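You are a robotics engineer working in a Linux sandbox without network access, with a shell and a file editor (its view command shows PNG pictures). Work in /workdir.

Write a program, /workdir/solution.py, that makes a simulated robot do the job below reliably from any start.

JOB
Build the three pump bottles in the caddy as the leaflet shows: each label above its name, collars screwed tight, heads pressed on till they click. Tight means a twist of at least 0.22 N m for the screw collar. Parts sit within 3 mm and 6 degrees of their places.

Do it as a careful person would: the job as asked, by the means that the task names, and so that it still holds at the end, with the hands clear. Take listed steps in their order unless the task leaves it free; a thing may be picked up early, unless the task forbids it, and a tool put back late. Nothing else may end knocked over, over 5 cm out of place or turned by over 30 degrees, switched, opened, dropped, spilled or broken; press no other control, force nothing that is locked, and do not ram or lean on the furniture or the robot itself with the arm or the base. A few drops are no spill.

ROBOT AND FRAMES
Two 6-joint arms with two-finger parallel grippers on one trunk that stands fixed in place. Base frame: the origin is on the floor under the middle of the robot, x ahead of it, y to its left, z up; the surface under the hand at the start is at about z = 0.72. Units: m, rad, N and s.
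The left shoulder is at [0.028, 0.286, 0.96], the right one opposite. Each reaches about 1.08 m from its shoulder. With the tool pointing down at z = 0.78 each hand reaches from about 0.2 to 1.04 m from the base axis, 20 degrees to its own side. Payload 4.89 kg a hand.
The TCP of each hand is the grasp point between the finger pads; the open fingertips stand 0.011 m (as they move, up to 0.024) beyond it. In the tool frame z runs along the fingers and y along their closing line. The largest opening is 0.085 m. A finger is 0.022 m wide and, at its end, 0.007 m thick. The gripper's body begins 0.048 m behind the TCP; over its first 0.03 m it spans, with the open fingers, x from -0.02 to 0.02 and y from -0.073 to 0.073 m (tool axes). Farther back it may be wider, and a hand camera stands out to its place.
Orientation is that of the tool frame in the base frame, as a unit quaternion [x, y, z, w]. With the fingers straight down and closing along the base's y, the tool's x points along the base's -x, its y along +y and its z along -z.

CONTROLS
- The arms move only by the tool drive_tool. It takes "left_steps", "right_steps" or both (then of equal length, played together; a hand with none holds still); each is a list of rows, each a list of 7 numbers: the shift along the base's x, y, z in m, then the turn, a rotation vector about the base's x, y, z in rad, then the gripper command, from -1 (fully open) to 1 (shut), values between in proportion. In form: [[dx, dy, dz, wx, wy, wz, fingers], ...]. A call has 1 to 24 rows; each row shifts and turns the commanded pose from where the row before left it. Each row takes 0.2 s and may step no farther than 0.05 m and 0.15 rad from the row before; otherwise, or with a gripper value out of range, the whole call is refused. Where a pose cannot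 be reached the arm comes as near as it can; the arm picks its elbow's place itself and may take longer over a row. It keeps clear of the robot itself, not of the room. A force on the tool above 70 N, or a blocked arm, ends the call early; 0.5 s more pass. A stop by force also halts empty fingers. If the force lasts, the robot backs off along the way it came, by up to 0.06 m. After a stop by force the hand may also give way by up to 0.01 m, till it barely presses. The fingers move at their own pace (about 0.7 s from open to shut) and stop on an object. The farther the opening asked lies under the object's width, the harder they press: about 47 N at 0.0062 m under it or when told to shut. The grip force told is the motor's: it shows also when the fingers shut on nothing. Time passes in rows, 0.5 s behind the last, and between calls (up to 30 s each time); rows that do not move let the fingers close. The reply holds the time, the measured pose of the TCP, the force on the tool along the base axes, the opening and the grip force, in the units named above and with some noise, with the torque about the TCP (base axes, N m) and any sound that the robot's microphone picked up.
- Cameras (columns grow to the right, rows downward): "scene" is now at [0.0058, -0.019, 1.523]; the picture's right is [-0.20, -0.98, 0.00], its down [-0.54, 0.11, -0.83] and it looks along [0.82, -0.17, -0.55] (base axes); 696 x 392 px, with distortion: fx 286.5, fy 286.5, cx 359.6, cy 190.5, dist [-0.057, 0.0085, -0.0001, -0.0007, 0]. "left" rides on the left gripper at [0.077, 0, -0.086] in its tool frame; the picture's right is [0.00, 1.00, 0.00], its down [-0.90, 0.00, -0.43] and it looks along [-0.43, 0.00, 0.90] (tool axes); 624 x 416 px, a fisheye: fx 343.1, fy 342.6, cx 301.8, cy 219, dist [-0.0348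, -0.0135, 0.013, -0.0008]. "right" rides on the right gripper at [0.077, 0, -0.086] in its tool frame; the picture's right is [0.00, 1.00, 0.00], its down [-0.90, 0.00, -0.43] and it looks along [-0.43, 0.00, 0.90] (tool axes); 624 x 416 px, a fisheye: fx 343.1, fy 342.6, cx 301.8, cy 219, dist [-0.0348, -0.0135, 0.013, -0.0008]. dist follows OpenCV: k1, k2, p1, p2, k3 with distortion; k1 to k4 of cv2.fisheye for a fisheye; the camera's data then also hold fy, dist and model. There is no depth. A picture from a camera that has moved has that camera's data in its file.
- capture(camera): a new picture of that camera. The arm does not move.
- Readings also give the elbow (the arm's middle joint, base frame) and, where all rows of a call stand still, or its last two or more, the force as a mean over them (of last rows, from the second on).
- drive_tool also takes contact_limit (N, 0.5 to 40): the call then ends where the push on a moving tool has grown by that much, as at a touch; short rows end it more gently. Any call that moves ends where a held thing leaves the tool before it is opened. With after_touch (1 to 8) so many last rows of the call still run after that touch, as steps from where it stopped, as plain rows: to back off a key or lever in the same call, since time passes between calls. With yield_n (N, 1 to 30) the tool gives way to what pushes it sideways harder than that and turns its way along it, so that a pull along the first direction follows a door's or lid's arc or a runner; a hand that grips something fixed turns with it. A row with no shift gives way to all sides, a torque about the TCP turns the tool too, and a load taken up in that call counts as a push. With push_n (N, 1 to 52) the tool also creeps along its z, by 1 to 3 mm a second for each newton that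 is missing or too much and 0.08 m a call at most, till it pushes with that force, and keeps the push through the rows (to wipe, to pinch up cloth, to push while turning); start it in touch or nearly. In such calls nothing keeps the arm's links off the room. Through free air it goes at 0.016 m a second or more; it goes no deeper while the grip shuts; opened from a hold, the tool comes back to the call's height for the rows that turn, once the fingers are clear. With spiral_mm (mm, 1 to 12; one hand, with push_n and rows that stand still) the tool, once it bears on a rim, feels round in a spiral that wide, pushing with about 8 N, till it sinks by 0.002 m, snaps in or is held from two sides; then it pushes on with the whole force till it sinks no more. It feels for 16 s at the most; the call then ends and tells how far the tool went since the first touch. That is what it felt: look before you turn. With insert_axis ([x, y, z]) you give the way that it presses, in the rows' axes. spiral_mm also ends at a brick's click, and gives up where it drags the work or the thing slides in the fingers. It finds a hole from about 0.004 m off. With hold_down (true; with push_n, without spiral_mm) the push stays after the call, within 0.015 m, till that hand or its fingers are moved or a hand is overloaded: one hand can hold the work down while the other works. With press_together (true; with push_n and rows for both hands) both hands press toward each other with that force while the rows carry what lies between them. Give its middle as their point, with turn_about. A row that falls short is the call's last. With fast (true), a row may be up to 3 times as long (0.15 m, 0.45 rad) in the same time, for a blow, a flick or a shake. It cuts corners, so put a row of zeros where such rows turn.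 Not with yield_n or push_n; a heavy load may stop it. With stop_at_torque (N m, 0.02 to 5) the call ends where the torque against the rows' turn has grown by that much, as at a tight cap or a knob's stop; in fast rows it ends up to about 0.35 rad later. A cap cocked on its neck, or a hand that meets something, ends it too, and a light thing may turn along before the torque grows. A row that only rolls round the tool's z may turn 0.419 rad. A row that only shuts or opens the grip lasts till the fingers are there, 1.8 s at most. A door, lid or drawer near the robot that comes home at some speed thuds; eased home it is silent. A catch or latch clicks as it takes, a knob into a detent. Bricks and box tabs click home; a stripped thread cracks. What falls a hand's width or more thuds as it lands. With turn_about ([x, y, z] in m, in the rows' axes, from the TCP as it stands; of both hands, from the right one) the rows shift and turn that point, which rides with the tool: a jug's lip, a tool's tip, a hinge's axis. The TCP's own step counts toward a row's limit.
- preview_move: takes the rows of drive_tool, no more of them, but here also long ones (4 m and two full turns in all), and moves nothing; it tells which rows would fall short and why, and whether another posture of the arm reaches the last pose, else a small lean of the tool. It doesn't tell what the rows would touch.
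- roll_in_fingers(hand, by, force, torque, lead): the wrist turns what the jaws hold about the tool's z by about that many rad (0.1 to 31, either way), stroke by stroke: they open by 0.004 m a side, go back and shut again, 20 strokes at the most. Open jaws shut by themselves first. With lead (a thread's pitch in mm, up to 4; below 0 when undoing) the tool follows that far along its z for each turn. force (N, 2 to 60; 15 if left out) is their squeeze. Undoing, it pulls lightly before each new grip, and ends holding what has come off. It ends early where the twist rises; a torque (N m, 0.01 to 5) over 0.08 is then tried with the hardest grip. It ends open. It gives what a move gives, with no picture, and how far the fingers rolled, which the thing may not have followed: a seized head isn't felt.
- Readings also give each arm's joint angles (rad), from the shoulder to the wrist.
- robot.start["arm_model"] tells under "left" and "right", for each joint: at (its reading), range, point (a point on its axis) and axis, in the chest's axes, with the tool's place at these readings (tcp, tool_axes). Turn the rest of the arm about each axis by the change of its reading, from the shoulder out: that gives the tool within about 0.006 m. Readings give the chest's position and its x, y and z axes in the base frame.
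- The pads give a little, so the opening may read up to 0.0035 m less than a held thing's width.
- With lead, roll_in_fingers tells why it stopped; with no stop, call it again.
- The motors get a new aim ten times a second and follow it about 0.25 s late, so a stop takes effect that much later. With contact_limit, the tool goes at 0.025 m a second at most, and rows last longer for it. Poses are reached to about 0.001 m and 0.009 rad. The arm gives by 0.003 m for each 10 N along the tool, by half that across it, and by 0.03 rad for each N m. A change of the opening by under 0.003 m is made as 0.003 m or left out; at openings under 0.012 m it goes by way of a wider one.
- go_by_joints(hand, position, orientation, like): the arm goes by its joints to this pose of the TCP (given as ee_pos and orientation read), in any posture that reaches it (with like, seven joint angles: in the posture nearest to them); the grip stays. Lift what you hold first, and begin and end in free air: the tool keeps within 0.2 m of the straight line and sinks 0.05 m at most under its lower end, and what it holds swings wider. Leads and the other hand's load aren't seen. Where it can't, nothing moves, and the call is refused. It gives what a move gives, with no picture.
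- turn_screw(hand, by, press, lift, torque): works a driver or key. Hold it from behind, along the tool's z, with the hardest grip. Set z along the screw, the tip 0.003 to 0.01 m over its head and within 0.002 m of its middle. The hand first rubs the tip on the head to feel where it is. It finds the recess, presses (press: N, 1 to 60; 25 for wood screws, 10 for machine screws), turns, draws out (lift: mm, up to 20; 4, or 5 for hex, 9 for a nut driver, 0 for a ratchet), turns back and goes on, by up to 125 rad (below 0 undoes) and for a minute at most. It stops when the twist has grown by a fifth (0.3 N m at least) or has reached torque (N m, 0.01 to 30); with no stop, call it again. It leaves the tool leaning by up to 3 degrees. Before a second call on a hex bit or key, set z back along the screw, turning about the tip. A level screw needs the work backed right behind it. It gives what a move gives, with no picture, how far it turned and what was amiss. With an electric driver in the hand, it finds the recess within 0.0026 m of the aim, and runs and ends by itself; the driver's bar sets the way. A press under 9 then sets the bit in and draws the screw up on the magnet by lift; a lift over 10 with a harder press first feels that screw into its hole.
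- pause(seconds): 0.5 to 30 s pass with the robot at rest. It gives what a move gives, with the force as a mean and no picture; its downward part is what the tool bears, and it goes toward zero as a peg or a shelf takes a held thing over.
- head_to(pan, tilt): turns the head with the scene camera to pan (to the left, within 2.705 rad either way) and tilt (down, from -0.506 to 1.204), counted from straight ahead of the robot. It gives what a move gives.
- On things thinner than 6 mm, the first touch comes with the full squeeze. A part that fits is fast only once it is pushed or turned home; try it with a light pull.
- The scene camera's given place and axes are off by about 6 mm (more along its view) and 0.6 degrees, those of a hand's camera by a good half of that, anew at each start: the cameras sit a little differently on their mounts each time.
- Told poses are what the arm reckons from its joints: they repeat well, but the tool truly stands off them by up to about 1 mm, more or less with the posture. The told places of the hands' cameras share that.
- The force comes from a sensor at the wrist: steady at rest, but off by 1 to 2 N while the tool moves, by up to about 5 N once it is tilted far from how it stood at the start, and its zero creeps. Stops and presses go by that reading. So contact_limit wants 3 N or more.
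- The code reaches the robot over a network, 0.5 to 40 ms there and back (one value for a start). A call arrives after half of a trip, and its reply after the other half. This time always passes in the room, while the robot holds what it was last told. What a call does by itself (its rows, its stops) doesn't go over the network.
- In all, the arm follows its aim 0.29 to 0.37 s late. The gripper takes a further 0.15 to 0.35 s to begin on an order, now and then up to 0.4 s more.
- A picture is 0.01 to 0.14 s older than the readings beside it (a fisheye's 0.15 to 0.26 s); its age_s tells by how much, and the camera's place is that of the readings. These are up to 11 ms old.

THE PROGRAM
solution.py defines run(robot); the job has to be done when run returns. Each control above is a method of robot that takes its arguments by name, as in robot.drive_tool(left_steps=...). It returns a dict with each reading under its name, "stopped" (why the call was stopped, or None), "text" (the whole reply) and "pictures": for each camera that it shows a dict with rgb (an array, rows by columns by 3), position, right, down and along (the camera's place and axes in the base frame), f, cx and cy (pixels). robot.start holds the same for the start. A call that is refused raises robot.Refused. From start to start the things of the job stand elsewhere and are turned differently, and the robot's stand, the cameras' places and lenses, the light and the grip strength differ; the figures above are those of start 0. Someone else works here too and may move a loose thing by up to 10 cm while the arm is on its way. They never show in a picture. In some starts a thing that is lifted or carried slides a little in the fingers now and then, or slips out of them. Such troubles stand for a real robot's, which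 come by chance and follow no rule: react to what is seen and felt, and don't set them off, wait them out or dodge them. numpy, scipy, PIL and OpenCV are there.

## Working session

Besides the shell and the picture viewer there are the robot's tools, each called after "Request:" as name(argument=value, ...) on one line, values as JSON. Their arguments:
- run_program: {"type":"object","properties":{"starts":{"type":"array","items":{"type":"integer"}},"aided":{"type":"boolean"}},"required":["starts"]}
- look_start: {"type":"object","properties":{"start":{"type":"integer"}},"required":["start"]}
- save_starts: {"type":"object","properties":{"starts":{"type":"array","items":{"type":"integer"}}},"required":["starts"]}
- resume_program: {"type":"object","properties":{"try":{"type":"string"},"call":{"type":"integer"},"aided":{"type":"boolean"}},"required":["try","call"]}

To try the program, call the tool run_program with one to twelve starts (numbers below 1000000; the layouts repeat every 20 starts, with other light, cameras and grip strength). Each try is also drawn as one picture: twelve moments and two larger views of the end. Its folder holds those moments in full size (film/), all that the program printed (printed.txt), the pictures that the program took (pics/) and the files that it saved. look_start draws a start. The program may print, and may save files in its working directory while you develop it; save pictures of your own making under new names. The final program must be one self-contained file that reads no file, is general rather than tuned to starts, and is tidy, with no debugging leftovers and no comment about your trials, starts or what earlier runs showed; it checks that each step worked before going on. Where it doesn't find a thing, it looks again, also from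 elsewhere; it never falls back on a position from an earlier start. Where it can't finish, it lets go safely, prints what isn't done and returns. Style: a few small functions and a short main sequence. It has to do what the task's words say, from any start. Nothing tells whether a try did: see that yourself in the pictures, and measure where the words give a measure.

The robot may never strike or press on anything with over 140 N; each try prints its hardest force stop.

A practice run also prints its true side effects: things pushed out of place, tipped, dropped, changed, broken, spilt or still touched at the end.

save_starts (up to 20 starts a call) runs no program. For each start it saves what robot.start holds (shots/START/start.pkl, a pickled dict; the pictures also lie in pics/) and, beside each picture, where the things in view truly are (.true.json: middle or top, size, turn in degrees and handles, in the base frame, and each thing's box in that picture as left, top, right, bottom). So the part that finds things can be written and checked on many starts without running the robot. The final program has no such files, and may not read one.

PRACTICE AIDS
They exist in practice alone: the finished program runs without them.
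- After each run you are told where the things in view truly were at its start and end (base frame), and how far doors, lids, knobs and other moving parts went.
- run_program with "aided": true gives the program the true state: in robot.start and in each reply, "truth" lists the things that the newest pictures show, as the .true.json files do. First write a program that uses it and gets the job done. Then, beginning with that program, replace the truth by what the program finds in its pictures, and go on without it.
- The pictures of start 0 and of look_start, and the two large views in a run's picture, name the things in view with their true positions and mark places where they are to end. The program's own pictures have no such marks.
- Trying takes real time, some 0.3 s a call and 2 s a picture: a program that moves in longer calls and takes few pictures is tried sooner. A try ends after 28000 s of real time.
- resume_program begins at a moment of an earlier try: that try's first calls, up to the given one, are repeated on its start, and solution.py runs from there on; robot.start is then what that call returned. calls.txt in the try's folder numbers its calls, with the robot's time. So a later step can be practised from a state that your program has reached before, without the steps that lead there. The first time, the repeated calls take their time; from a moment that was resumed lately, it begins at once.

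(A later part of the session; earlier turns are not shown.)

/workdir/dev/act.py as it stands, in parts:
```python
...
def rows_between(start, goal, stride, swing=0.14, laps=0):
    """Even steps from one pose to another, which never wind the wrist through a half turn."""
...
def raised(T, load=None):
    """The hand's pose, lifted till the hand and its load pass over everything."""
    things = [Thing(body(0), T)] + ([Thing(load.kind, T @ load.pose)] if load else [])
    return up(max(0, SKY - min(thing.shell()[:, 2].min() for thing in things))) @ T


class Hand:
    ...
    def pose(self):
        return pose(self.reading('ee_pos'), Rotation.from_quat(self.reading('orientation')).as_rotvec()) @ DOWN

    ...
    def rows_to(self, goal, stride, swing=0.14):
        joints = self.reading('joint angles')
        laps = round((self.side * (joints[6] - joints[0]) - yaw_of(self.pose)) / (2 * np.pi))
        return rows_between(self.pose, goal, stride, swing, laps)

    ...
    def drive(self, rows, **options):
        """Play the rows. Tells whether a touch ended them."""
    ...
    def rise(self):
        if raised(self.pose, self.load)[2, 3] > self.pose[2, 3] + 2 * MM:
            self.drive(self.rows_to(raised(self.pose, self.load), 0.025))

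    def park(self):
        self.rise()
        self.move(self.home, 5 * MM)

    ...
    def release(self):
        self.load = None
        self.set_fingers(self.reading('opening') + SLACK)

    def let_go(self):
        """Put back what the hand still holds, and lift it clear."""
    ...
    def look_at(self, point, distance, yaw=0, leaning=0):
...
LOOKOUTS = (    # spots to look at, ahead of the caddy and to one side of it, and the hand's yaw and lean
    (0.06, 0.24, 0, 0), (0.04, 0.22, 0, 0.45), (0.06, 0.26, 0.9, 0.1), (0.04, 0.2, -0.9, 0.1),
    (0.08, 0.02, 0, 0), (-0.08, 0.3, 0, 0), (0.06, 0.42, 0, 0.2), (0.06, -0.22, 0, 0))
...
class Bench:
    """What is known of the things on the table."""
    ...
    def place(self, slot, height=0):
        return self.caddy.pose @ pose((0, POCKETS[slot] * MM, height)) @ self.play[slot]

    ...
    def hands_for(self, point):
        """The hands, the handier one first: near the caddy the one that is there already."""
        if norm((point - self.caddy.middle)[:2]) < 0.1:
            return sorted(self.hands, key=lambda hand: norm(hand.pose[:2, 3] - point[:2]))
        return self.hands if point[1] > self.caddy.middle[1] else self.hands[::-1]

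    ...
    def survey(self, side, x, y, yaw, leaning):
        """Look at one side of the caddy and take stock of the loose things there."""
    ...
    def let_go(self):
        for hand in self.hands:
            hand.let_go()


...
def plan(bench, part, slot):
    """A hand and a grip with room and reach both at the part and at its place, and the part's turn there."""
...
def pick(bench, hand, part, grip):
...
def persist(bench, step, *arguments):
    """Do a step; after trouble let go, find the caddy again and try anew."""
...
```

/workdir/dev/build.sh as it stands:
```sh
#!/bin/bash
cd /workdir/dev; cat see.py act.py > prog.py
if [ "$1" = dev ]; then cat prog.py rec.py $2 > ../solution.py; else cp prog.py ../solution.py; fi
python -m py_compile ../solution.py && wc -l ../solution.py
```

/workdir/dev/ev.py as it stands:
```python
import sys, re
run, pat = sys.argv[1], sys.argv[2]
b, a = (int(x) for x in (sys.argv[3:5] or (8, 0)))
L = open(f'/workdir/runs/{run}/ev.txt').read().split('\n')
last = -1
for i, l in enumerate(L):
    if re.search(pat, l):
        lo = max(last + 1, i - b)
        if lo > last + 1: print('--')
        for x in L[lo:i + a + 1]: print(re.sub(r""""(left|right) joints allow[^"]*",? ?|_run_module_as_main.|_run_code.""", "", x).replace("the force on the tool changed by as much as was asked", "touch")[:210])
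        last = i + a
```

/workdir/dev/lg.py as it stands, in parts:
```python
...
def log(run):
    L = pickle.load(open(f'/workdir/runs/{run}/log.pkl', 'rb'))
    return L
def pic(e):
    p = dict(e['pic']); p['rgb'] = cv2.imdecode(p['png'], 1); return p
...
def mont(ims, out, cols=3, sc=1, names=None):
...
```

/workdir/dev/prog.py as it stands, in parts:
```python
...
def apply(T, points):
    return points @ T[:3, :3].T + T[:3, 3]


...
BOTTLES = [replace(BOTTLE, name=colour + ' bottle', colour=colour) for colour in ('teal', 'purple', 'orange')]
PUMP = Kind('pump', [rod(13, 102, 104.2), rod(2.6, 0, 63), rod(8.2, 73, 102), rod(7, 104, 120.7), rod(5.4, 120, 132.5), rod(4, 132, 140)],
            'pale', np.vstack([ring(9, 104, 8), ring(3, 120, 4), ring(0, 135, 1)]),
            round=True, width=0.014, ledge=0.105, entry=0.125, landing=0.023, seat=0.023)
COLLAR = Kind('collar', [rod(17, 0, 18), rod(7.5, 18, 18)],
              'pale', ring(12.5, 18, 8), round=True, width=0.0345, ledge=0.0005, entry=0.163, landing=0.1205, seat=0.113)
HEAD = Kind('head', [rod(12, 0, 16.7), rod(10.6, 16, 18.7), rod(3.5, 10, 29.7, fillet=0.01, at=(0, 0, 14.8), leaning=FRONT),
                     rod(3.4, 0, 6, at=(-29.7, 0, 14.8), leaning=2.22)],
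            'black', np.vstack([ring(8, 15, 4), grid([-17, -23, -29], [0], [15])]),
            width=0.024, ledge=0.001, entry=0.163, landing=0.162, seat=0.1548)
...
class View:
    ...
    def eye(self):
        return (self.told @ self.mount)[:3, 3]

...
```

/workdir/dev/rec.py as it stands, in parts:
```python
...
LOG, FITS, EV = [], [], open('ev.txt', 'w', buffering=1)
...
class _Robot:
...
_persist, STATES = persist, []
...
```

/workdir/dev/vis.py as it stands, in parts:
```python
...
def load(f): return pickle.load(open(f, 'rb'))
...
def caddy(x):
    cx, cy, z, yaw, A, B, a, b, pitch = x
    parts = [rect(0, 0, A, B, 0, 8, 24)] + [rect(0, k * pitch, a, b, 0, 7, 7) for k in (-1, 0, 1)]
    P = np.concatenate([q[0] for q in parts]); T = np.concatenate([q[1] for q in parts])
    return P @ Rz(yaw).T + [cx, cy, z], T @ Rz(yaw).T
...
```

View /workdir/runs/020_start18/film.png

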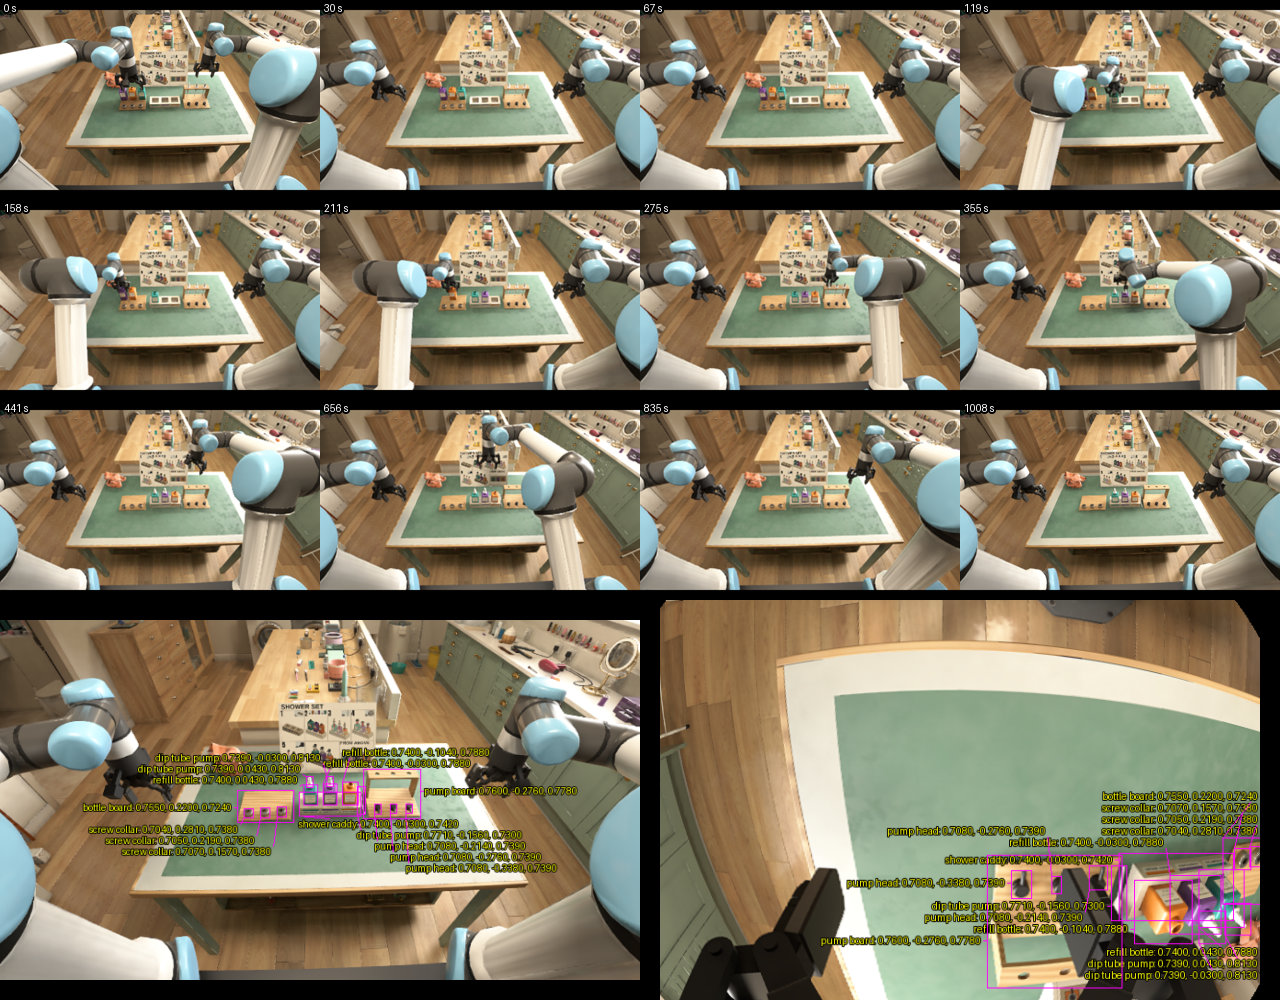

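```bash
cd /workdir/dev; cat > x2.py <<'E'

def run(robot):
    robot = _Robot(robot); bench = Bench(robot); out = open('out.txt', 'w', buffering=1)
    rng = np.random.default_rng(int(abs(robot.start['pictures']['scene']['position'][0]) * 1e7))
    def truth():
        return [t for t in robot._r.capture(camera='scene')['truth'] if 'size' in t and t['name'] in ('pump head', 'screw collar', 'dip tube pump', 'refill bottle')]
    def drop(kind, part, slot):
        hand, grip, turn = plan(bench, part, slot)
        pick(bench, hand, part, grip)
        top = raised(hand.pose, hand.load); end = raised(bench.place(slot) @ turn @ inv(hand.load.pose), hand.load)
        rows = hand.rows_to(top, 0.025) + rows_between(top, end, 0.04)
        n = int(rng.integers(4, len(rows)))
        wob = rng.normal(size=3) * 0.3
        hand.drive(rows[:n - 1] + rows_between(np.eye(4), pose(turn=wob), 1))
        at = hand.pose[:3, 3]
        hand.release(); hand.rise()
        print('drop', kind.name, at.round(3), n, len(rows), file=out)
    try:
        persist(bench, get_ready)
        for slot, kind in enumerate(bench.order[:2]):
            persist(bench, bring, slot, kind); bench.built[slot].append(kind)
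        bench.survey(1, *LOOKOUTS[0])
        todo = [t for t in bench.loose if t.kind in BOTTLES] + [t for t in bench.loose if t.kind is PUMP][:2] + [t for t in bench.loose if t.kind in (COLLAR, HEAD)]
        for part in todo:
            try:
                drop(part.kind, part, int(rng.integers(0, 3)) if part.kind not in BOTTLES else 2)
            except (Trouble, robot.Refused) as e:
                print('trouble', part.kind.name, e, file=out); bench.let_go()
            bench.loose = [t for t in bench.loose if t is not part]
        for hand in bench.hands: hand.park()
        T = truth()
        for t in T: print(t['name'], t['centre'], t['yaw'], t.get('tilt'), file=out)
        print('caddy', bench.caddy.pose[:3, 3].round(3), file=out)
        for x, y in ((0.06, 0.24), (0.06, -0.24), (0.08, 0.02), (-0.1, 0.12), (-0.1, -0.12)):
            spot = apply(bench.caddy.pose, np.array([x, y, 0])); bench.hands_for(spot)[0].look_at(spot, 0.42, 0, 0)
        for t in T:
            if (t.get('tilt') or 0) > 15:
                try: bench.hands_for(np.array(t['centre']))[0].look_at(np.array(t['centre']), 0.22, 0, 0.3)
                except Trouble: pass
    finally:
        pickle.dump(LOG, open('log.pkl', 'wb')); pickle.dump((FITS, STATES), open('fits.pkl', 'wb'))
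E
./build.sh dev x2.py
```

```text
989 ../solution.py
```

Request:
run_program(starts=[1,4,5,7,8,10], aided=true)

```text
start 1: the program ran to its end; ended at 411 s after 271 calls; force stops 0; side effects: none; picture: runs/021_start1/film.png
truly, at the start (base frame, m): shower caddy middle [0.74, 0.02, 0.742], turned -90.0 degrees; refill bottle middle [0.797, 0.184, 0.785], turned -93.0 degrees; dip tube pump middle [0.805, -0.164, 0.805], turned -90.0 degrees; refill bottle middle [0.805, 0.329, 0.785], turned -93.0 degrees; dip tube pump middle [0.805, -0.226, 0.805], turned -90.0 degrees; refill bottle middle [0.801, 0.257, 0.785], turned -93.0 degrees; dip tube pump middle [0.805, -0.288, 0.805], turned -90.0 degrees; screw collar middle [0.71, 0.324, 0.738], turned -93.0 degrees; pump head middle [0.708, -0.164, 0.739], turned -90.0 degrees; screw collar middle [0.706, 0.262, 0.738], turned -93.0 degrees; pump head middle [0.708, -0.226, 0.739], turned -90.0 degrees; screw collar middle [0.703, 0.2, 0.738], turned -93.0 degrees; pump head middle [0.708, -0.288, 0.739], turned -90.0 degrees; bottle board middle [0.756, 0.259, 0.724], turned -93.0 degrees; pump board middle [0.76, -0.226, 0.778], turned -90.0 degrees
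truly, at the end (base frame, m): shower caddy middle [0.74, 0.02, 0.742], turned -90.0 degrees; refill bottle middle [0.74, 0.093, 0.788], turned -90.0 degrees; dip tube pump middle [0.707, -0.129, 0.736], turned -76.0 degrees; refill bottle middle [0.741, 0.02, 0.788], turned -90.0 degrees; dip tube pump middle [0.805, -0.226, 0.805], turned -90.0 degrees; refill bottle middle [0.751, 0.406, 0.749], turned 87.0 degrees; dip tube pump middle [0.753, -0.199, 0.738], turned 89.0 degrees; screw collar middle [0.596, 0.283, 0.729], turned -171.0 degrees; pump head middle [0.704, -0.161, 0.739], turned -83.0 degrees; screw collar middle [0.706, 0.262, 0.738], turned -93.0 degrees; pump head middle [0.708, -0.228, 0.739], turned -91.0 degrees; screw collar middle [0.779, 0.217, 0.738], turned -94.0 degrees; pump head middle [0.48, -0.01, 0.729], turned 51.0 degrees; pump board middle [0.76, -0.226, 0.778], turned -90.0 degrees; bottle board middle [0.756, 0.259, 0.724], turned -93.0 degrees

start 4: the program ran to its end; ended at 422 s after 283 calls; force stops 0; side effects: caddy collar2 on the floor; picture: runs/021_start4/film.png
truly, at the start (base frame, m): shower caddy middle [0.738, -0.132, 0.742], turned -93.0 degrees; refill bottle middle [0.805, 0.043, 0.785], turned -90.0 degrees; dip tube pump middle [0.805, -0.314, 0.805], turned -90.0 degrees; refill bottle middle [0.805, 0.189, 0.785], turned -90.0 degrees; dip tube pump middle [0.805, -0.376, 0.805], turned -90.0 degrees; refill bottle middle [0.805, 0.116, 0.785], turned -90.0 degrees; dip tube pump middle [0.805, -0.438, 0.805], turned -90.0 degrees; screw collar middle [0.71, 0.178, 0.738], turned -90.0 degrees; pump head middle [0.708, -0.314, 0.739], turned -90.0 degrees; screw collar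 middle [0.71, 0.116, 0.738], turned -90.0 degrees; pump head middle [0.708, -0.376, 0.739], turned -90.0 degrees; screw collar middle [0.71, 0.054, 0.738], turned -90.0 degrees; pump head middle [0.708, -0.438, 0.739], turned -90.0 degrees; bottle board middle [0.76, 0.116, 0.724], turned -90.0 degrees; pump board middle [0.76, -0.376, 0.778], turned -90.0 degrees
truly, at the end (base frame, m): shower caddy middle [0.738, -0.132, 0.742], turned -93.0 degrees; refill bottle middle [0.742, -0.058, 0.788], turned -92.0 degrees; dip tube pump middle [0.805, -0.314, 0.805], turned -90.0 degrees; refill bottle middle [0.738, -0.132, 0.788], turned -92.0 degrees; dip tube pump middle [0.805, -0.376, 0.805], turned -90.0 degrees; refill bottle middle [0.821, -0.007, 0.751], turned 90.0 degrees; dip tube pump middle [0.631, -0.636, 0.73], turned 95.0 degrees; screw collar middle [0.653, 0.031, 0.729], turned 17.0 degrees; pump head middle [0.713, -0.316, 0.739], turned -100.0 degrees; screw collar middle [0.76, 0.125, 0.747], turned -141.0 degrees; pump head middle [0.81, -0.421, 0.738], turned -31.0 degrees; screw collar middle [0.203, -1.446, 0.018], turned 109.0 degrees; pump head middle [0.804, -0.445, 0.738], turned 12.0 degrees; pump board middle [0.76, -0.376, 0.778], turned -90.0 degrees

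start 5: the program ran to its end; ended at 361 s after 232 calls; force stops 0; side effects: none; picture: runs/021_start5/film.png
truly, at the start (base frame, m): shower caddy middle [0.641, -0.072, 0.742], turned -89.0 degrees; refill bottle middle [0.704, 0.094, 0.785], turned -96.0 degrees; dip tube pump middle [0.705, -0.264, 0.805], turned -90.0 degrees; refill bottle middle [0.72, 0.238, 0.785], turned -96.0 degrees; dip tube pump middle [0.705, -0.326, 0.805], turned -90.0 degrees; refill bottle middle [0.712, 0.166, 0.785], turned -96.0 degrees; dip tube pump middle [0.705, -0.388, 0.805], turned -90.0 degrees; screw collar middle [0.624, 0.237, 0.738], turned -96.0 degrees; pump head middle [0.608, -0.264, 0.739], turned -90.0 degrees; screw collar middle [0.618, 0.176, 0.738], turned -96.0 degrees; pump head middle [0.608, -0.326, 0.739], turned -90.0 degrees; screw collar middle [0.611, 0.114, 0.738], turned -96.0 degrees; pump head middle [0.608, -0.388, 0.739], turned -90.0 degrees; pump board middle [0.66, -0.326, 0.778], turned -90.0 degrees; bottle board middle [0.667, 0.17, 0.724], turned -96.0 degrees
truly, at the end (base frame, m):

start 7: the program ran to its end; ended at 365 s after 239 calls; force stops 0; side effects: none; picture: runs/021_start7/film.png
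truly, at the start (base frame, m): shower caddy middle [0.69, 0.02, 0.742], turned -90.0 degrees; refill bottle middle [0.745, 0.195, 0.785], turned -99.0 degrees; dip tube pump middle [0.755, -0.164, 0.805], turned -90.0 degrees; refill bottle middle [0.768, 0.338, 0.785], turned -99.0 degrees; dip tube pump middle [0.755, -0.226, 0.805], turned -90.0 degrees; refill bottle middle [0.756, 0.266, 0.785], turned -99.0 degrees; dip tube pump middle [0.755, -0.288, 0.805], turned -90.0 degrees; screw collar middle [0.673, 0.343, 0.738], turned -99.0 degrees; pump head middle [0.658, -0.164, 0.739], turned -90.0 degrees; screw collar middle [0.663, 0.281, 0.738], turned -99.0 degrees; pump head middle [0.658, -0.226, 0.739], turned -90.0 degrees; screw collar middle [0.653, 0.22, 0.738], turned -99.0 degrees; pump head middle [0.658, -0.288, 0.739], turned -90.0 degrees; pump board middle [0.71, -0.226, 0.778], turned -90.0 degrees; bottle board middle [0.712, 0.273, 0.724], turned -99.0 degrees; small towel middle [0.987, 0.485, 0.742], its own corners [[0.957, 0.483, 0.723], [0.871, 0.421, 0.751], [0.918, 0.446, 0.779], [1.075, 0.613, 0.728]], 26% lying open
truly, at the end (base frame, m): shower caddy middle [0.69, 0.02, 0.742], turned -90.0 degrees; refill bottle middle [0.69, 0.094, 0.788], turned -90.0 degrees; dip tube pump middle [0.879, -0.163, 0.73], turned 140.0 degrees; refill bottle middle [0.69, 0.021, 0.788], turned -90.0 degrees; dip tube pump middle [0.73, -0.26, 0.805], turned -76.0 degrees; refill bottle middle [0.801, 0.214, 0.752], turned 171.0 degrees; dip tube pump middle [0.735, -0.321, 0.805], turned -85.0 degrees; screw collar middle [0.753, 0.25, 0.738], turned -115.0 degrees; pump head middle [0.629, -0.204, 0.739], turned -86.0 degrees; screw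 collar middle [0.663, 0.281, 0.738], turned -99.0 degrees; pump head middle [0.633, -0.266, 0.739], turned -86.0 degrees; screw collar middle [0.489, 0.216, 0.729], turned -98.0 degrees; pump head middle [0.637, -0.328, 0.739], turned -86.0 degrees; bottle board middle [0.712, 0.273, 0.724], turned -99.0 degrees; shower set leaflet middle [1.023, 0.046, 0.853], turned -90.0 degrees; pump board middle [0.685, -0.262, 0.778], turned -86.0 degrees

start 8: the program ran to its end; ended at 435 s after 291 calls; force stops 0; side effects: none; picture: runs/021_start8/film.png
truly, at the start (base frame, m): shower caddy middle [0.739, -0.132, 0.742], turned -90.0 degrees; refill bottle middle [0.803, 0.052, 0.785], turned -92.0 degrees; dip tube pump middle [0.805, -0.314, 0.805], turned -90.0 degrees; refill bottle middle [0.808, 0.197, 0.785], turned -92.0 degrees; dip tube pump middle [0.805, -0.376, 0.805], turned -90.0 degrees; refill bottle middle [0.805, 0.125, 0.785], turned -92.0 degrees; dip tube pump middle [0.805, -0.438, 0.805], turned -90.0 degrees; screw collar middle [0.712, 0.19, 0.738], turned -92.0 degrees; pump head middle [0.708, -0.314, 0.739], turned -90.0 degrees; screw collar middle [0.711, 0.128, 0.738], turned -92.0 degrees; pump head middle [0.708, -0.376, 0.739], turned -90.0 degrees; screw collar middle [0.709, 0.066, 0.738], turned -92.0 degrees; pump head middle [0.708, -0.438, 0.739], turned -90.0 degrees; pump board middle [0.76, -0.376, 0.778], turned -90.0 degrees; bottle board middle [0.76, 0.126, 0.724], turned -92.0 degrees
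truly, at the end (base frame, m): shower caddy middle [0.739, -0.132, 0.742], turned -90.0 degrees; refill bottle middle [0.739, -0.059, 0.788], turned -89.0 degrees; dip tube pump middle [0.805, -0.314, 0.805], turned -90.0 degrees; refill bottle middle [0.74, -0.133, 0.788], turned -89.0 degrees; dip tube pump middle [0.805, -0.376, 0.805], turned -90.0 degrees; refill bottle middle [0.814, -0.005, 0.751], turned 55.0 degrees; dip tube pump middle [0.638, -0.402, 0.731], turned -102.0 degrees; screw collar middle [0.579, -0.107, 0.729], turned 8.0 degrees; pump head middle [0.756, -0.195, 0.753], turned -95.0 degrees; screw collar middle [0.81, 0.084, 0.738], turned -84.0 degrees; pump head middle [0.711, -0.377, 0.739], turned -107.0 degrees; screw collar middle [0.619, 0.115, 0.729], turned -116.0 degrees; pump head middle [0.789, -0.449, 0.738], turned -114.0 degrees; pump board middle [0.76, -0.376, 0.778], turned -90.0 degrees

start 10: the program ran to its end; ended at 443 s after 288 calls; force stops 0; side effects: none; picture: runs/021_start10/film.png
truly, at the start (base frame, m): shower caddy middle [0.687, -0.026, 0.742], turned -91.0 degrees; refill bottle middle [0.748, 0.147, 0.785], turned -87.0 degrees; dip tube pump middle [0.755, -0.214, 0.805], turned -90.0 degrees; refill bottle middle [0.74, 0.292, 0.785], turned -87.0 degrees; dip tube pump middle [0.755, -0.276, 0.805], turned -90.0 degrees; refill bottle middle [0.744, 0.22, 0.785], turned -87.0 degrees; dip tube pump middle [0.755, -0.338, 0.805], turned -90.0 degrees; screw collar middle [0.646, 0.276, 0.738], turned -87.0 degrees; pump head middle [0.658, -0.214, 0.739], turned -90.0 degrees; screw collar middle [0.649, 0.215, 0.738], turned -87.0 degrees; pump head middle [0.658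, -0.276, 0.739], turned -90.0 degrees; screw collar middle [0.653, 0.153, 0.738], turned -87.0 degrees; pump head middle [0.658, -0.338, 0.739], turned -90.0 degrees; pump board middle [0.71, -0.276, 0.778], turned -90.0 degrees; bottle board middle [0.699, 0.217, 0.724], turned -87.0 degrees
truly, at the end (base frame, m): shower caddy middle [0.687, -0.026, 0.742], turned -91.0 degrees; refill bottle middle [0.69, 0.048, 0.788], turned -91.0 degrees; dip tube pump middle [0.588, -0.242, 0.731], turned -92.0 degrees; refill bottle middle [0.688, -0.025, 0.788], turned -91.0 degrees; dip tube pump middle [0.755, -0.276, 0.805], turned -90.0 degrees; refill bottle middle [0.672, 0.391, 0.745], turned 136.0 degrees; dip tube pump middle [0.651, -0.106, 0.773], turned 92.0 degrees; screw collar middle [0.547, 0.379, 0.729], turned -79.0 degrees; pump head middle [0.722, -0.248, 0.738], turned -94.0 degrees; screw collar middle [0.559, 0.195, 0.729], turned -70.0 degrees; pump head middle [0.669, -0.335, 0.739], turned -77.0 degrees; screw collar middle [0.626, 0.143, 0.747], turned -174.0 degrees; pump head middle [0.704, -0.166, 0.744], turned 90.0 degrees; pump board middle [0.71, -0.276, 0.778], turned -90.0 degrees; shower set leaflet middle [1.009, -0.009, 0.853], turned -88.0 degrees; bottle board middle [0.699, 0.217, 0.724], turned -87.0 degrees
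```

```bash
cd /workdir; for s in 1 4 5 7 8 10; do echo "== $s"; grep -vE " (None|0|0.0)$" runs/021_start$s/out.txt | cut -c1-100; done
```

```text
== 1
drop orange bottle [0.8   0.259 0.906] 5 16
drop pump [ 0.787 -0.212  1.041] 11 18
drop pump [ 0.806 -0.163  1.04 ] 9 12
trouble collar the collar is not where it was
drop collar [0.71  0.326 0.847] 5 14
trouble head the fingers do not get down round the head
drop head [ 0.732 -0.058  0.935] 15 18
trouble head the fingers do not get down round the head
dip tube pump [0.707, -0.129, 0.736] -76.0 80
refill bottle [0.751, 0.406, 0.749] 87.0 95
dip tube pump [0.753, -0.199, 0.738] 89.0 84
pump head [0.48, -0.01, 0.729] 51.0 180
caddy [0.739 0.021 0.72 ]
== 4
drop orange bottle [0.799 0.116 0.952] 7 17
drop pump [ 0.806 -0.44   0.974] 6 16
drop collar [ 0.717 -0.028  0.937] 13 17
drop collar [ 0.72  -0.095  0.938] 13 15
drop collar [0.711 0.177 0.845] 5 16
drop head [ 0.72  -0.315  0.935] 9 15
trouble head stopped in row 11 (right hand): the held thing left the tool; the commanded pose is now
drop head [ 0.72  -0.377  0.934] 9 15
refill bottle [0.821, -0.007, 0.751] 90.0 97
dip tube pump [0.631, -0.636, 0.73] 95.0 84
screw collar [0.76, 0.125, 0.747] -141.0 90
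pump head [0.81, -0.421, 0.738] -31.0 90
screw collar [0.203, -1.446, 0.018] 109.0 90
pump head [0.804, -0.445, 0.738] 12.0 90
caddy [ 0.738 -0.133  0.72 ]
== 5
drop orange bottle [0.712 0.165 0.951] 7 16
drop pump [ 0.705 -0.388  0.952] 5 17
drop collar [0.612 0.114 0.844] 5 15
drop collar [ 0.637 -0.074  0.935] 16 17
drop collar [0.632 0.12  0.936] 12 14
drop head [ 0.62  -0.326  0.845] 5 13
trouble head the head is not where it was
trouble head there is no way to grip the head
caddy [ 0.641 -0.071  0.72 ]
== 7
drop orange bottle [0.719 0.088 0.996] 14 17
drop pump [ 0.755 -0.164  0.951] 5 13
trouble pump the pump is not where it was
drop collar [0.676 0.088 0.934] 13 14
drop collar [0.677 0.272 0.935] 11 17
trouble head the head is not where it was
trouble head the head is not where it was
trouble head the head is not where it was
dip tube pump [0.879, -0.163, 0.73] 140.0 84
refill bottle [0.801, 0.214, 0.752] 171.0 98
screw collar [0.753, 0.25, 0.738] -115.0 180
caddy [0.689 0.02  0.72 ]
== 8
drop orange bottle [ 0.77  -0.022  0.998] 13 17
drop pump [ 0.774 -0.285  1.04 ] 13 16
drop collar [0.708 0.066 0.934] 9 14
drop collar [0.726 0.082 0.935] 12 15
drop collar [0.717 0.017 0.937] 12 17
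drop head [ 0.721 -0.376  0.89 ] 7 13
drop head [ 0.729 -0.205  0.935] 12 15
drop head [ 0.722 -0.433  0.869] 6 18
refill bottle [0.814, -0.005, 0.751] 55.0 86
dip tube pump [0.638, -0.402, 0.731] -102.0 83
screw collar [0.579, -0.107, 0.729] 8.0 180
pump head [0.756, -0.195, 0.753] -95.0 90
screw collar [0.81, 0.084, 0.738] -84.0 180
pump head [0.789, -0.449, 0.738] -114.0 180
caddy [ 0.741 -0.133  0.72 ]
== 10
drop orange bottle [0.745 0.22  0.906] 5 17
drop pump [ 0.754 -0.214  1.038] 9 15
drop pump [ 0.736 -0.27   1.039] 11 15
drop collar [0.65  0.215 0.889] 7 15
drop collar [0.648 0.277 0.822] 4 14
drop collar [0.655 0.154 0.889] 7 11
drop head [ 0.682 -0.179  0.936] 13 14
trouble head the head is not where it was
drop head [ 0.67  -0.214  0.868] 6 15
dip tube pump [0.588, -0.242, 0.731] -92.0 83
refill bottle [0.672, 0.391, 0.745] 136.0 90
dip tube pump [0.651, -0.106, 0.773] 92.0 94
pump head [0.722, -0.248, 0.738] -94.0 180
screw collar [0.559, 0.195, 0.729] -70.0 180
screw collar [0.626, 0.143, 0.747] -174.0 90
pump head [0.704, -0.166, 0.744] 90.0 90
caddy [ 0.688 -0.026  0.72 ]
```

```bash
cd /workdir/dev; cat > t3.py <<'E'
from dv import *
ims,names=[],[]
for s in (1,4,7,8,10):
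    run=f'021_start{s}'; L=log(run)
    idx=[i for i,e in enumerate(L) if e['tag']=='look_at']
    print(run, idx)
    for i in idx[5:]:
        im=pic(L[i])['rgb'][::-1,::-1]
        ims.append(im[60:340,170:470]); names.append(f'{s}:{i}')
mont(ims,'/workdir/pics/m.png',6,0.85,names)
E
python t3.py
```

```text
021_start1 [42, 43, 44, 45, 46, 47, 48, 49, 50]
021_start4 [41, 42, 43, 44, 45, 46, 47, 48, 49, 50]
021_start7 [39, 40, 41, 42, 43, 44, 45, 46]
021_start8 [41, 42, 43, 44, 45, 46, 47, 48, 49, 50, 51]
021_start10 [42, 43, 44, 45, 46, 47, 48, 49, 50, 51, 52, 53]
```

View /workdir/pics/m.png

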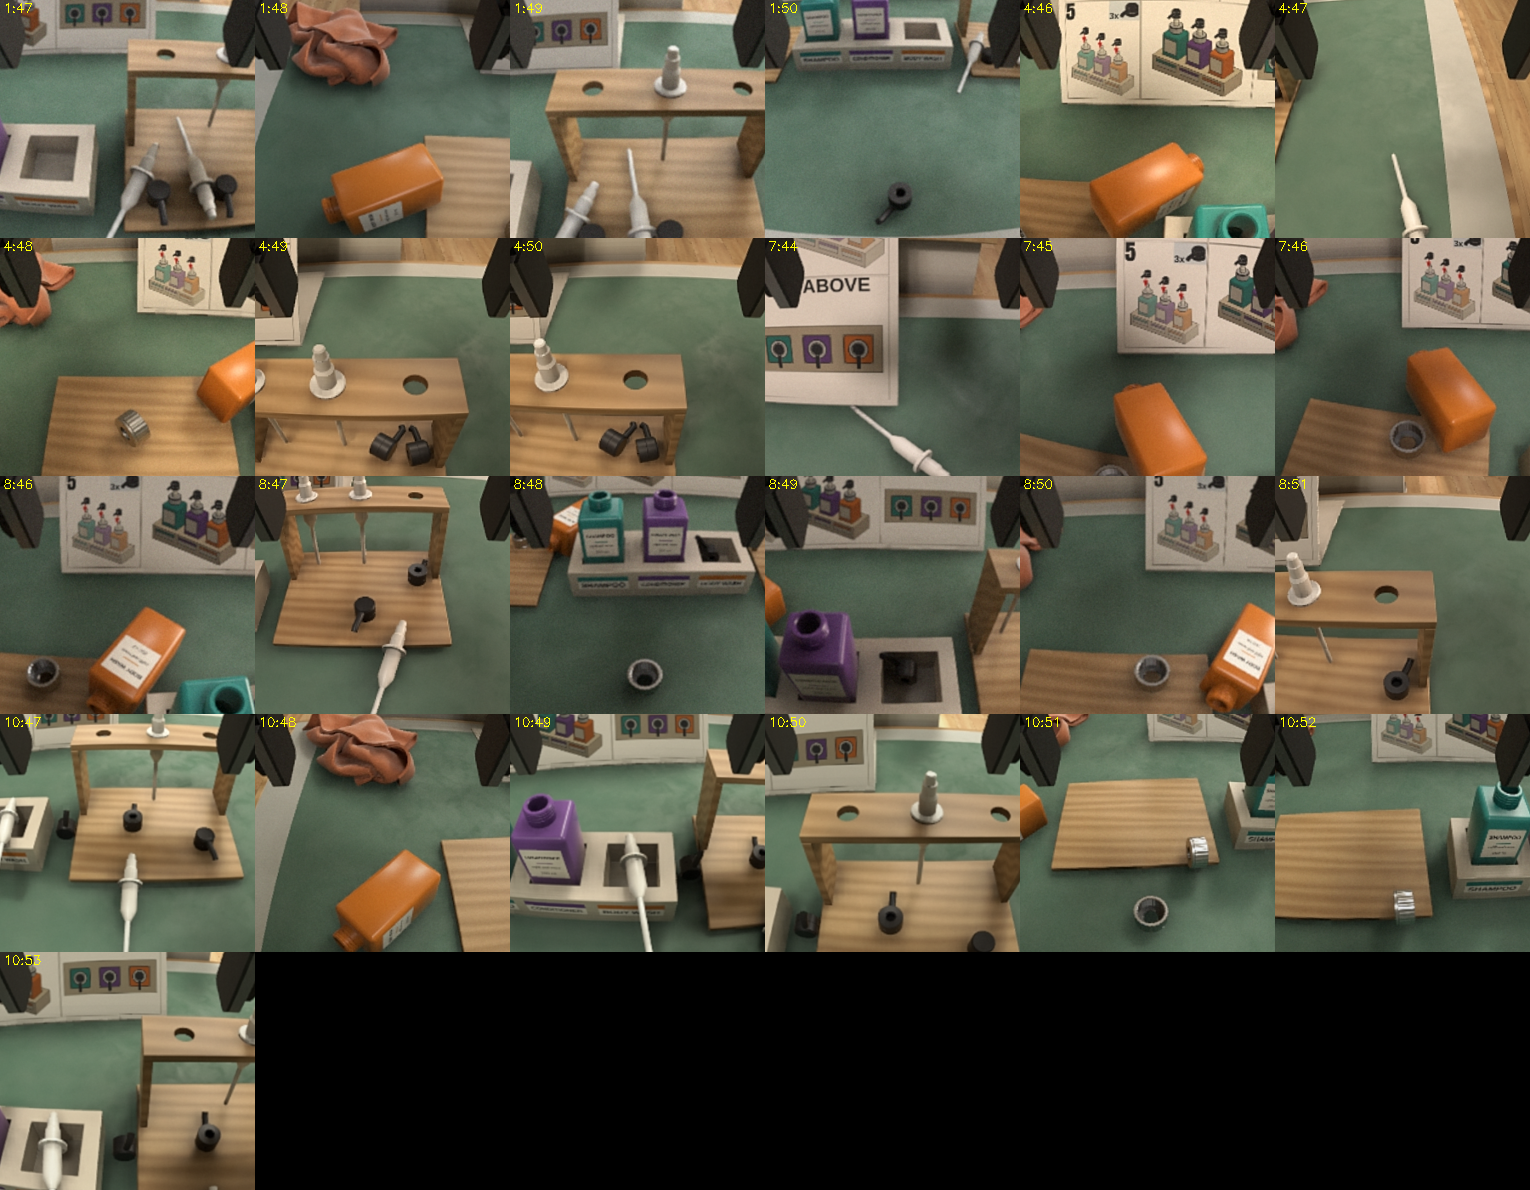

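```bash
cd /workdir; for s in 11 39; do grep -n -E "STEP.*tighten|roll|still loose" runs/020_start$s/ev.txt | sed -E 's/"(left|right) joints allow[^"]*",? ?//' | cut -c1-330; done; grep -h "tighten l 0\|tighten r 0" runs/020_*/ev.txt | sed -E 's/"(left|right) joints allow[^"]*",? ?//' | sed -E 's/.*\] -?[0-9.]+ \[/[/' | sort | uniq -c | sort -rn | cut -c1-220 | head -30
```

```text
366:STEP 288 tighten [0]
373:294 560.2 tighten l 0 [0.6902, -0.007, 0.8597] 0.0515 [-1.0, -1.0, -0.8] 0.01 ['fingers rolled: 15.533', 'strokes: 6']
453:TROUBLE ('the collar is still loose',) tighten/twist
463:382 661.4 tighten l 0 [0.6899, -0.0063, 0.8656] 0.0508 [-1.8, -1.4, -0.8] 0.04 ['fingers rolled: 0.017', 'strokes: 2', 'stopped: the twist at the wrist rose to the torque asked for']
529:STEP 437 tighten [1]
536:443 822.4 tighten l 0 [0.6902, -0.0807, 0.8601] 0.0508 [-0.6, -1.2, -0.1] 0.03 ['fingers rolled: 15.813', 'strokes: 8', 'stopped: the twist at the wrist rose to the torque asked for']
660:STEP 555 tighten [2]
667:561 1044.6 tighten l 0 [0.6902, -0.1541, 0.8587] 0.0515 [-0.5, -1.7, 0.2] 0.03 ['fingers rolled: 15.708', 'strokes: 6']
384:STEP 295 tighten [0]
391:301 608.8 tighten l 0 [0.7404, 0.0941, 0.8595] 0.0514 [-0.7, -0.7, 0.5] 0.03 ['fingers rolled: 15.533', 'strokes: 6']
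470:TROUBLE ('the collar is still loose',) tighten/twist
480:388 707.1 tighten l 0 [0.7409, 0.0945, 0.8655] 0.0508 [-0.7, -0.1, 0.2] 0.02 ['fingers rolled: 0.0', 'strokes: 2', 'stopped: the twist at the wrist rose to the torque asked for']
548:STEP 445 tighten [1]
555:451 851.6 tighten l 0 [0.7402, 0.0203, 0.859] 0.0514 [-0.7, -0.6, -0.2] -0.01 ['fingers rolled: 15.533', 'strokes: 6']
676:STEP 562 tighten [2]
683:568 1066.2 tighten l 0 [0.7399, -0.0537, 0.8605] 0.0514 [-0.4, -0.3, 0.0] 0.01 ['fingers rolled: 15.813', 'strokes: 8', 'stopped: the twist at the wrist rose to the torque asked for']
      7 ['fingers rolled: 15.533', 'strokes: 6']
      5 ['fingers rolled: 15.743', 'strokes: 8', 'stopped: the twist at the wrist rose to the torque asked for']
      4 ['fingers rolled: 15.725', 'strokes: 8', 'stopped: the twist at the wrist rose to the torque asked for']
      4 ['fingers rolled: 15.708', 'strokes: 6']
      3 ['fingers rolled: 15.813', 'strokes: 8', 'stopped: the twist at the wrist rose to the torque asked for']
      2 ['fingers rolled: 15.656', 'strokes: 8', 'stopped: the twist at the wrist rose to the torque asked for']
      2 ['fingers rolled: 15.568', 'strokes: 8', 'stopped: the twist at the wrist rose to the torque asked for']
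      1 ['fingers rolled: 15.848', 'strokes: 8', 'stopped: the twist at the wrist rose to the torque asked for']
      1 ['fingers rolled: 15.464', 'strokes: 8', 'stopped: the twist at the wrist rose to the torque asked for']
      1 ['fingers rolled: 15.446', 'strokes: 8', 'stopped: the twist at the wrist rose to the torque asked for']
      1 ['fingers rolled: 15.359', 'strokes: 8', 'stopped: the twist at the wrist rose to the torque asked for']
      1 ['fingers rolled: 14.94', 'strokes: 7', 'stopped: the twist at the wrist rose to the torque asked for']
      1 ['fingers rolled: 14.905', 'strokes: 7', 'stopped: the twist at the wrist rose to the torque asked for']
      1 ['fingers rolled: 0.017', 'strokes: 2', 'stopped: the twist at the wrist rose to the torque asked for']
      1 ['fingers rolled: 0.0', 'strokes: 2', 'stopped: the twist at the wrist rose to the torque asked for']
```

```bash
cd /workdir; python dev/ev.py 020_start24 "pump is not where" 9 0; python dev/ev.py 020_start39 "no way to grip" 3 0; python dev/ev.py 020_start13 "TROUBLE .'stopped in row 8" 0 32 | grep -E "fit|PIC|TROU"
```

```text
--
153 PIC 32 bring/find/look_at
      fit 32 identify find pump [ 806.4 -439.   733.4] yaw -0.1 tilt 0.3 q 0.56  0.1s
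154 262.7 bring/plan/reaches r 5 None None None 0 ['every row is in reach']
155 265.0 travel/move/drive r 3 [0.806, -0.4384, 0.9335] 0.0249 [-0.4, 0.3, 0.4] 0.02 
156 266.3 descend/feel/drive r 3 [0.8061, -0.4384, 0.9238] 0.0249 [0.0, 0.4, 0.0] 0.01 
158 PIC 33 bring/pick
      fit 33 relocate pick pump [ 805.4 -438.3  733.5] yaw -0.1 tilt 0.0 q 0.58  0.2s
159 270.9 pick/feel/drive r 13 [0.8047, -0.4382, 0.8636] 0.0249 [-0.4, 0.4, 0.3] 0.03 
161 PIC 34 bring/pick
TROUBLE ('the pump is not where it was',) bring/pick/relocate
--
645 1189.7 travel/move/drive r 4 [0.6921, -0.2902, 0.9363] 0.0851 [0.6, -0.4, 0.1] 0.03 
647 PIC 94 bring/find/look_at
      fit 94 identify find head [ 722.4 -288.6  725. ] yaw -0.2 tilt 0.0 q 0.57  0.6s
TROUBLE ('there is no way to grip the head',) bring/plan
--
657 1216.6 travel/move/drive r 4 [0.6926, -0.1646, 0.9373] 0.0851 [0.7, -0.9, 0.6] 0.05 
659 PIC 97 bring/find/look_at
      fit 97 identify find head [ 721.6 -164.6  725.3] yaw -0.0 tilt 0.0 q 0.57  0.6s
TROUBLE ('there is no way to grip the head',) bring/plan
TROUBLE ('stopped in row 8 (right hand): the held thing left the tool; the commanded pose is now the measured one',) bring/put/travel/rise/drive
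544 PIC 84 bring/inspect/look_at
      fit 84 track locate caddy [739.3 -80.5 719.9] yaw -0.3 tilt 0.0 q 0.70  0.8s
      fit 84 track locate teal bottle [739.8  -6.4 732. ] yaw -0.2 tilt 0.0 q 0.75  0.2s
      fit 84 track inspect head [739.9  -6.1 883.3] yaw 3.6 tilt 0.1 q 0.15  0.8s
548 PIC 85 bring/find/survey/look_at
      fit 85 search survey pump board [ 804.8 -327.   719.8] yaw -0.3 tilt 0.2 q 0.82  8.7s
      fit 85 search survey head [ 720.7 -259.5  726.8] yaw 6.9 tilt 0.1 q 0.70  2.7s
      fit 85 search survey head [ 719.4 -389.6  726.9] yaw -1.5 tilt 0.0 q 0.69  2.7s
      fit 85 search survey head [ 750.2 -292.9  725.7] yaw 121.5 tilt 0.0 q 0.67  2.7s
552 PIC 86 bring/find/look_at
      fit 86 identify find head [ 722.4 -260.1  726. ] yaw 141.4 tilt 0.0 q 0.42  0.6s
558 PIC 87 bring/pick
      fit 87 relocate pick head [ 720.  -259.9  728.8] yaw 138.1 tilt 0.0 q 0.45  0.4s
562 PIC 88 bring/pick
      fit 88 relocate pick head [ 720.1 -260.   729.3] yaw 149.2 tilt 0.0 q 0.42  0.4s
```

```bash
cd /workdir; for s in 11 39; do echo; sed -n '373,470p' runs/020_start$s/ev.txt | grep "twist/drive" | awk '{for(i=1;i<=NF;i++) if ($i ~ /^\["/ || $i ~ /^\[.left/) {printf "%s ", $(i-1); break}; if (i>NF) printf "%s ", $NF}'; echo;  grep -A12 "still loose" runs/020_start$s/ev.txt | grep fit; done;  sed -n '463,528p' runs/020_start11/ev.txt | grep "twist/drive" | awk '{printf "%s ", $NF}'; echo; sed -n '536,600p' runs/020_start11/ev.txt | grep "twist/drive" | awk '{printf "%s ", $NF}'; echo; sed -n '667,730p' runs/020_start11/ev.txt | grep "twist/drive" | awk '{printf "%s ", $NF}'; sed -n 366,378p runs/020_start11/ev.txt | cut -c1-150; cd dev; python dv.py 1 3 020_start13:86:head 020_start24:34 020_start13:85
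```

```text
0.04 0.05 0.05 0.05 0.06 0.05 0.06 0.05 0.06 0.07 0.05 0.06 0.03 0.04 0.05 0.04 0.04 0.04 0.05 0.05 0.05 0.06 0.06 0.06 0.06 0.08 0.06 0.1 0.08 0.08 0.1 0.08 0.11 0.09 0.12 0.1 0.14 0.13 0.11 0.14 0.16 0.19 0.15 0.13 0.17 0.14 0.22 0.2 0.24 0.21 0.21 0.22 0.29 0.18 0.22 0.26 0.22 0.18 0.27 0.23 0.32 0.26 0.22 0.33 0.26 0.22 0.35 0.26 0.36 0.28 0.24 0.34 0.29 0.26 0.35 0.3 0.04 0.03 0.05 0.03 0.04 
      fit 61 track locate caddy [690.2 -81.  720.2] yaw -0.1 tilt 0.0 q 0.56  0.6s
      fit 61 track locate teal bottle [690.6  -6.5 732. ] yaw -2.8 tilt 0.0 q 0.69  0.1s

0.04 0.06 0.04 0.05 0.05 0.04 0.05 0.03 0.03 0.03 0.03 0.04 0.04 0.03 0.05 0.04 0.05 0.04 0.02 0.03 0.05 0.05 0.05 0.05 0.05 0.06 0.06 0.06 0.06 0.05 0.08 0.07 0.08 0.09 0.06 0.1 0.08 0.11 0.13 0.1 0.14 0.14 0.11 0.15 0.16 0.18 0.21 0.2 0.16 0.18 0.15 0.21 0.19 0.25 0.22 0.26 0.2 0.16 0.21 0.29 0.23 0.23 0.32 0.24 0.2 0.35 0.27 0.21 0.34 0.28 0.36 0.27 0.23 0.34 0.28 0.35 
      fit 64 track locate caddy [740.8  20.3 720. ] yaw 0.1 tilt 0.0 q 0.59  0.8s
      fit 64 track locate teal bottle [740.6  94.5 732. ] yaw -2.1 tilt 0.0 q 0.68  0.2s
0.04 0.03 0.05 0.03 0.04 0.04 0.07 0.06 0.06 0.23 0.29 0.5 0.03 
0.02 0.04 0.02 0.04 0.06 0.05 0.05 0.06 0.14 0.26 0.27 0.32 0.31 0.31 0.3 0.3 0.29 0.31 0.3 0.29 0.29 0.28 0.28 0.28 0.27 0.19 0.19 0.18 0.17 0.18 0.18 0.18 0.23 0.28 0.33 0.32 0.37 0.35 0.34 0.37 0.42 0.03 
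0.06 0.06 0.07 0.09 0.07 0.09 0.08 0.1 0.09 0.09 0.12 0.09 0.13 0.11 0.13 0.11 0.14 0.17 0.13 0.17 0.19 0.2 0.16 0.19 0.21 0.23 0.25 0.24 0.24 0.25 0.18 0.28 0.22 0.25 0.26 0.28 0.32 0.25 0.25 0.37 0.29 0.25 0.38 0.29 0.25 0.43 0.02 STEP 288 tighten [0]
289 492.9 tighten/stand_over/reaches l 1 None None None 0 ['every row is in reach']
290 495.3 travel/move/drive l 3 [0.6905, -0.0071, 0.9336] 0.0453 [-1.5, -1.1, -1.1] 0.0 
292 PIC 60 tighten/stand_over
      fit 60 track locate caddy [690.5 -81.1 720.2] yaw -0.2 tilt 0.0 q 0.65  0.8s
      fit 60 track locate teal bottle [691.3  -7.5 732.1] yaw -0.4 tilt 0.0 q 0.69  0.1s
293 500.8 descend/feel/drive l 14 [0.691, -0.0073, 0.8658] 0.0453 [-1.5, -0.3, 0.2] 0.01 
294 560.2 tighten l 0 [0.6902, -0.007, 0.8597] 0.0515 [-1.0, -1.0, -0.8] 0.01 ['fingers rolled: 15.533', 'strokes: 6']
295 565.3 tighten/move/drive l 22 [0.6897, -0.0071, 0.8594] 0.0456 [-1.4, -1.0, -0.2] 0.01 
296 566.3 tighten/move/drive l 1 [0.6917, -0.0073, 0.8594] 0.0456 [-1.3, -0.2, -0.3] 0.03 
297 568.0 clasp/set_fingers/drive l 1 [0.6919, -0.0073, 0.8596] 0.0347 [-1.5, 0.1, 2.3] 0.02 
298 568.9 tighten/twist/drive l 1 [0.6919, -0.0072, 0.8596] 0.0347 [-1.4, 0.0, 2.2] 0.04 
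299 569.8 tighten/twist/drive l 1 [0.6919, -0.0071, 0.8595] 0.0347 [-0.9, -0.4, 2.4] 0.05 
```

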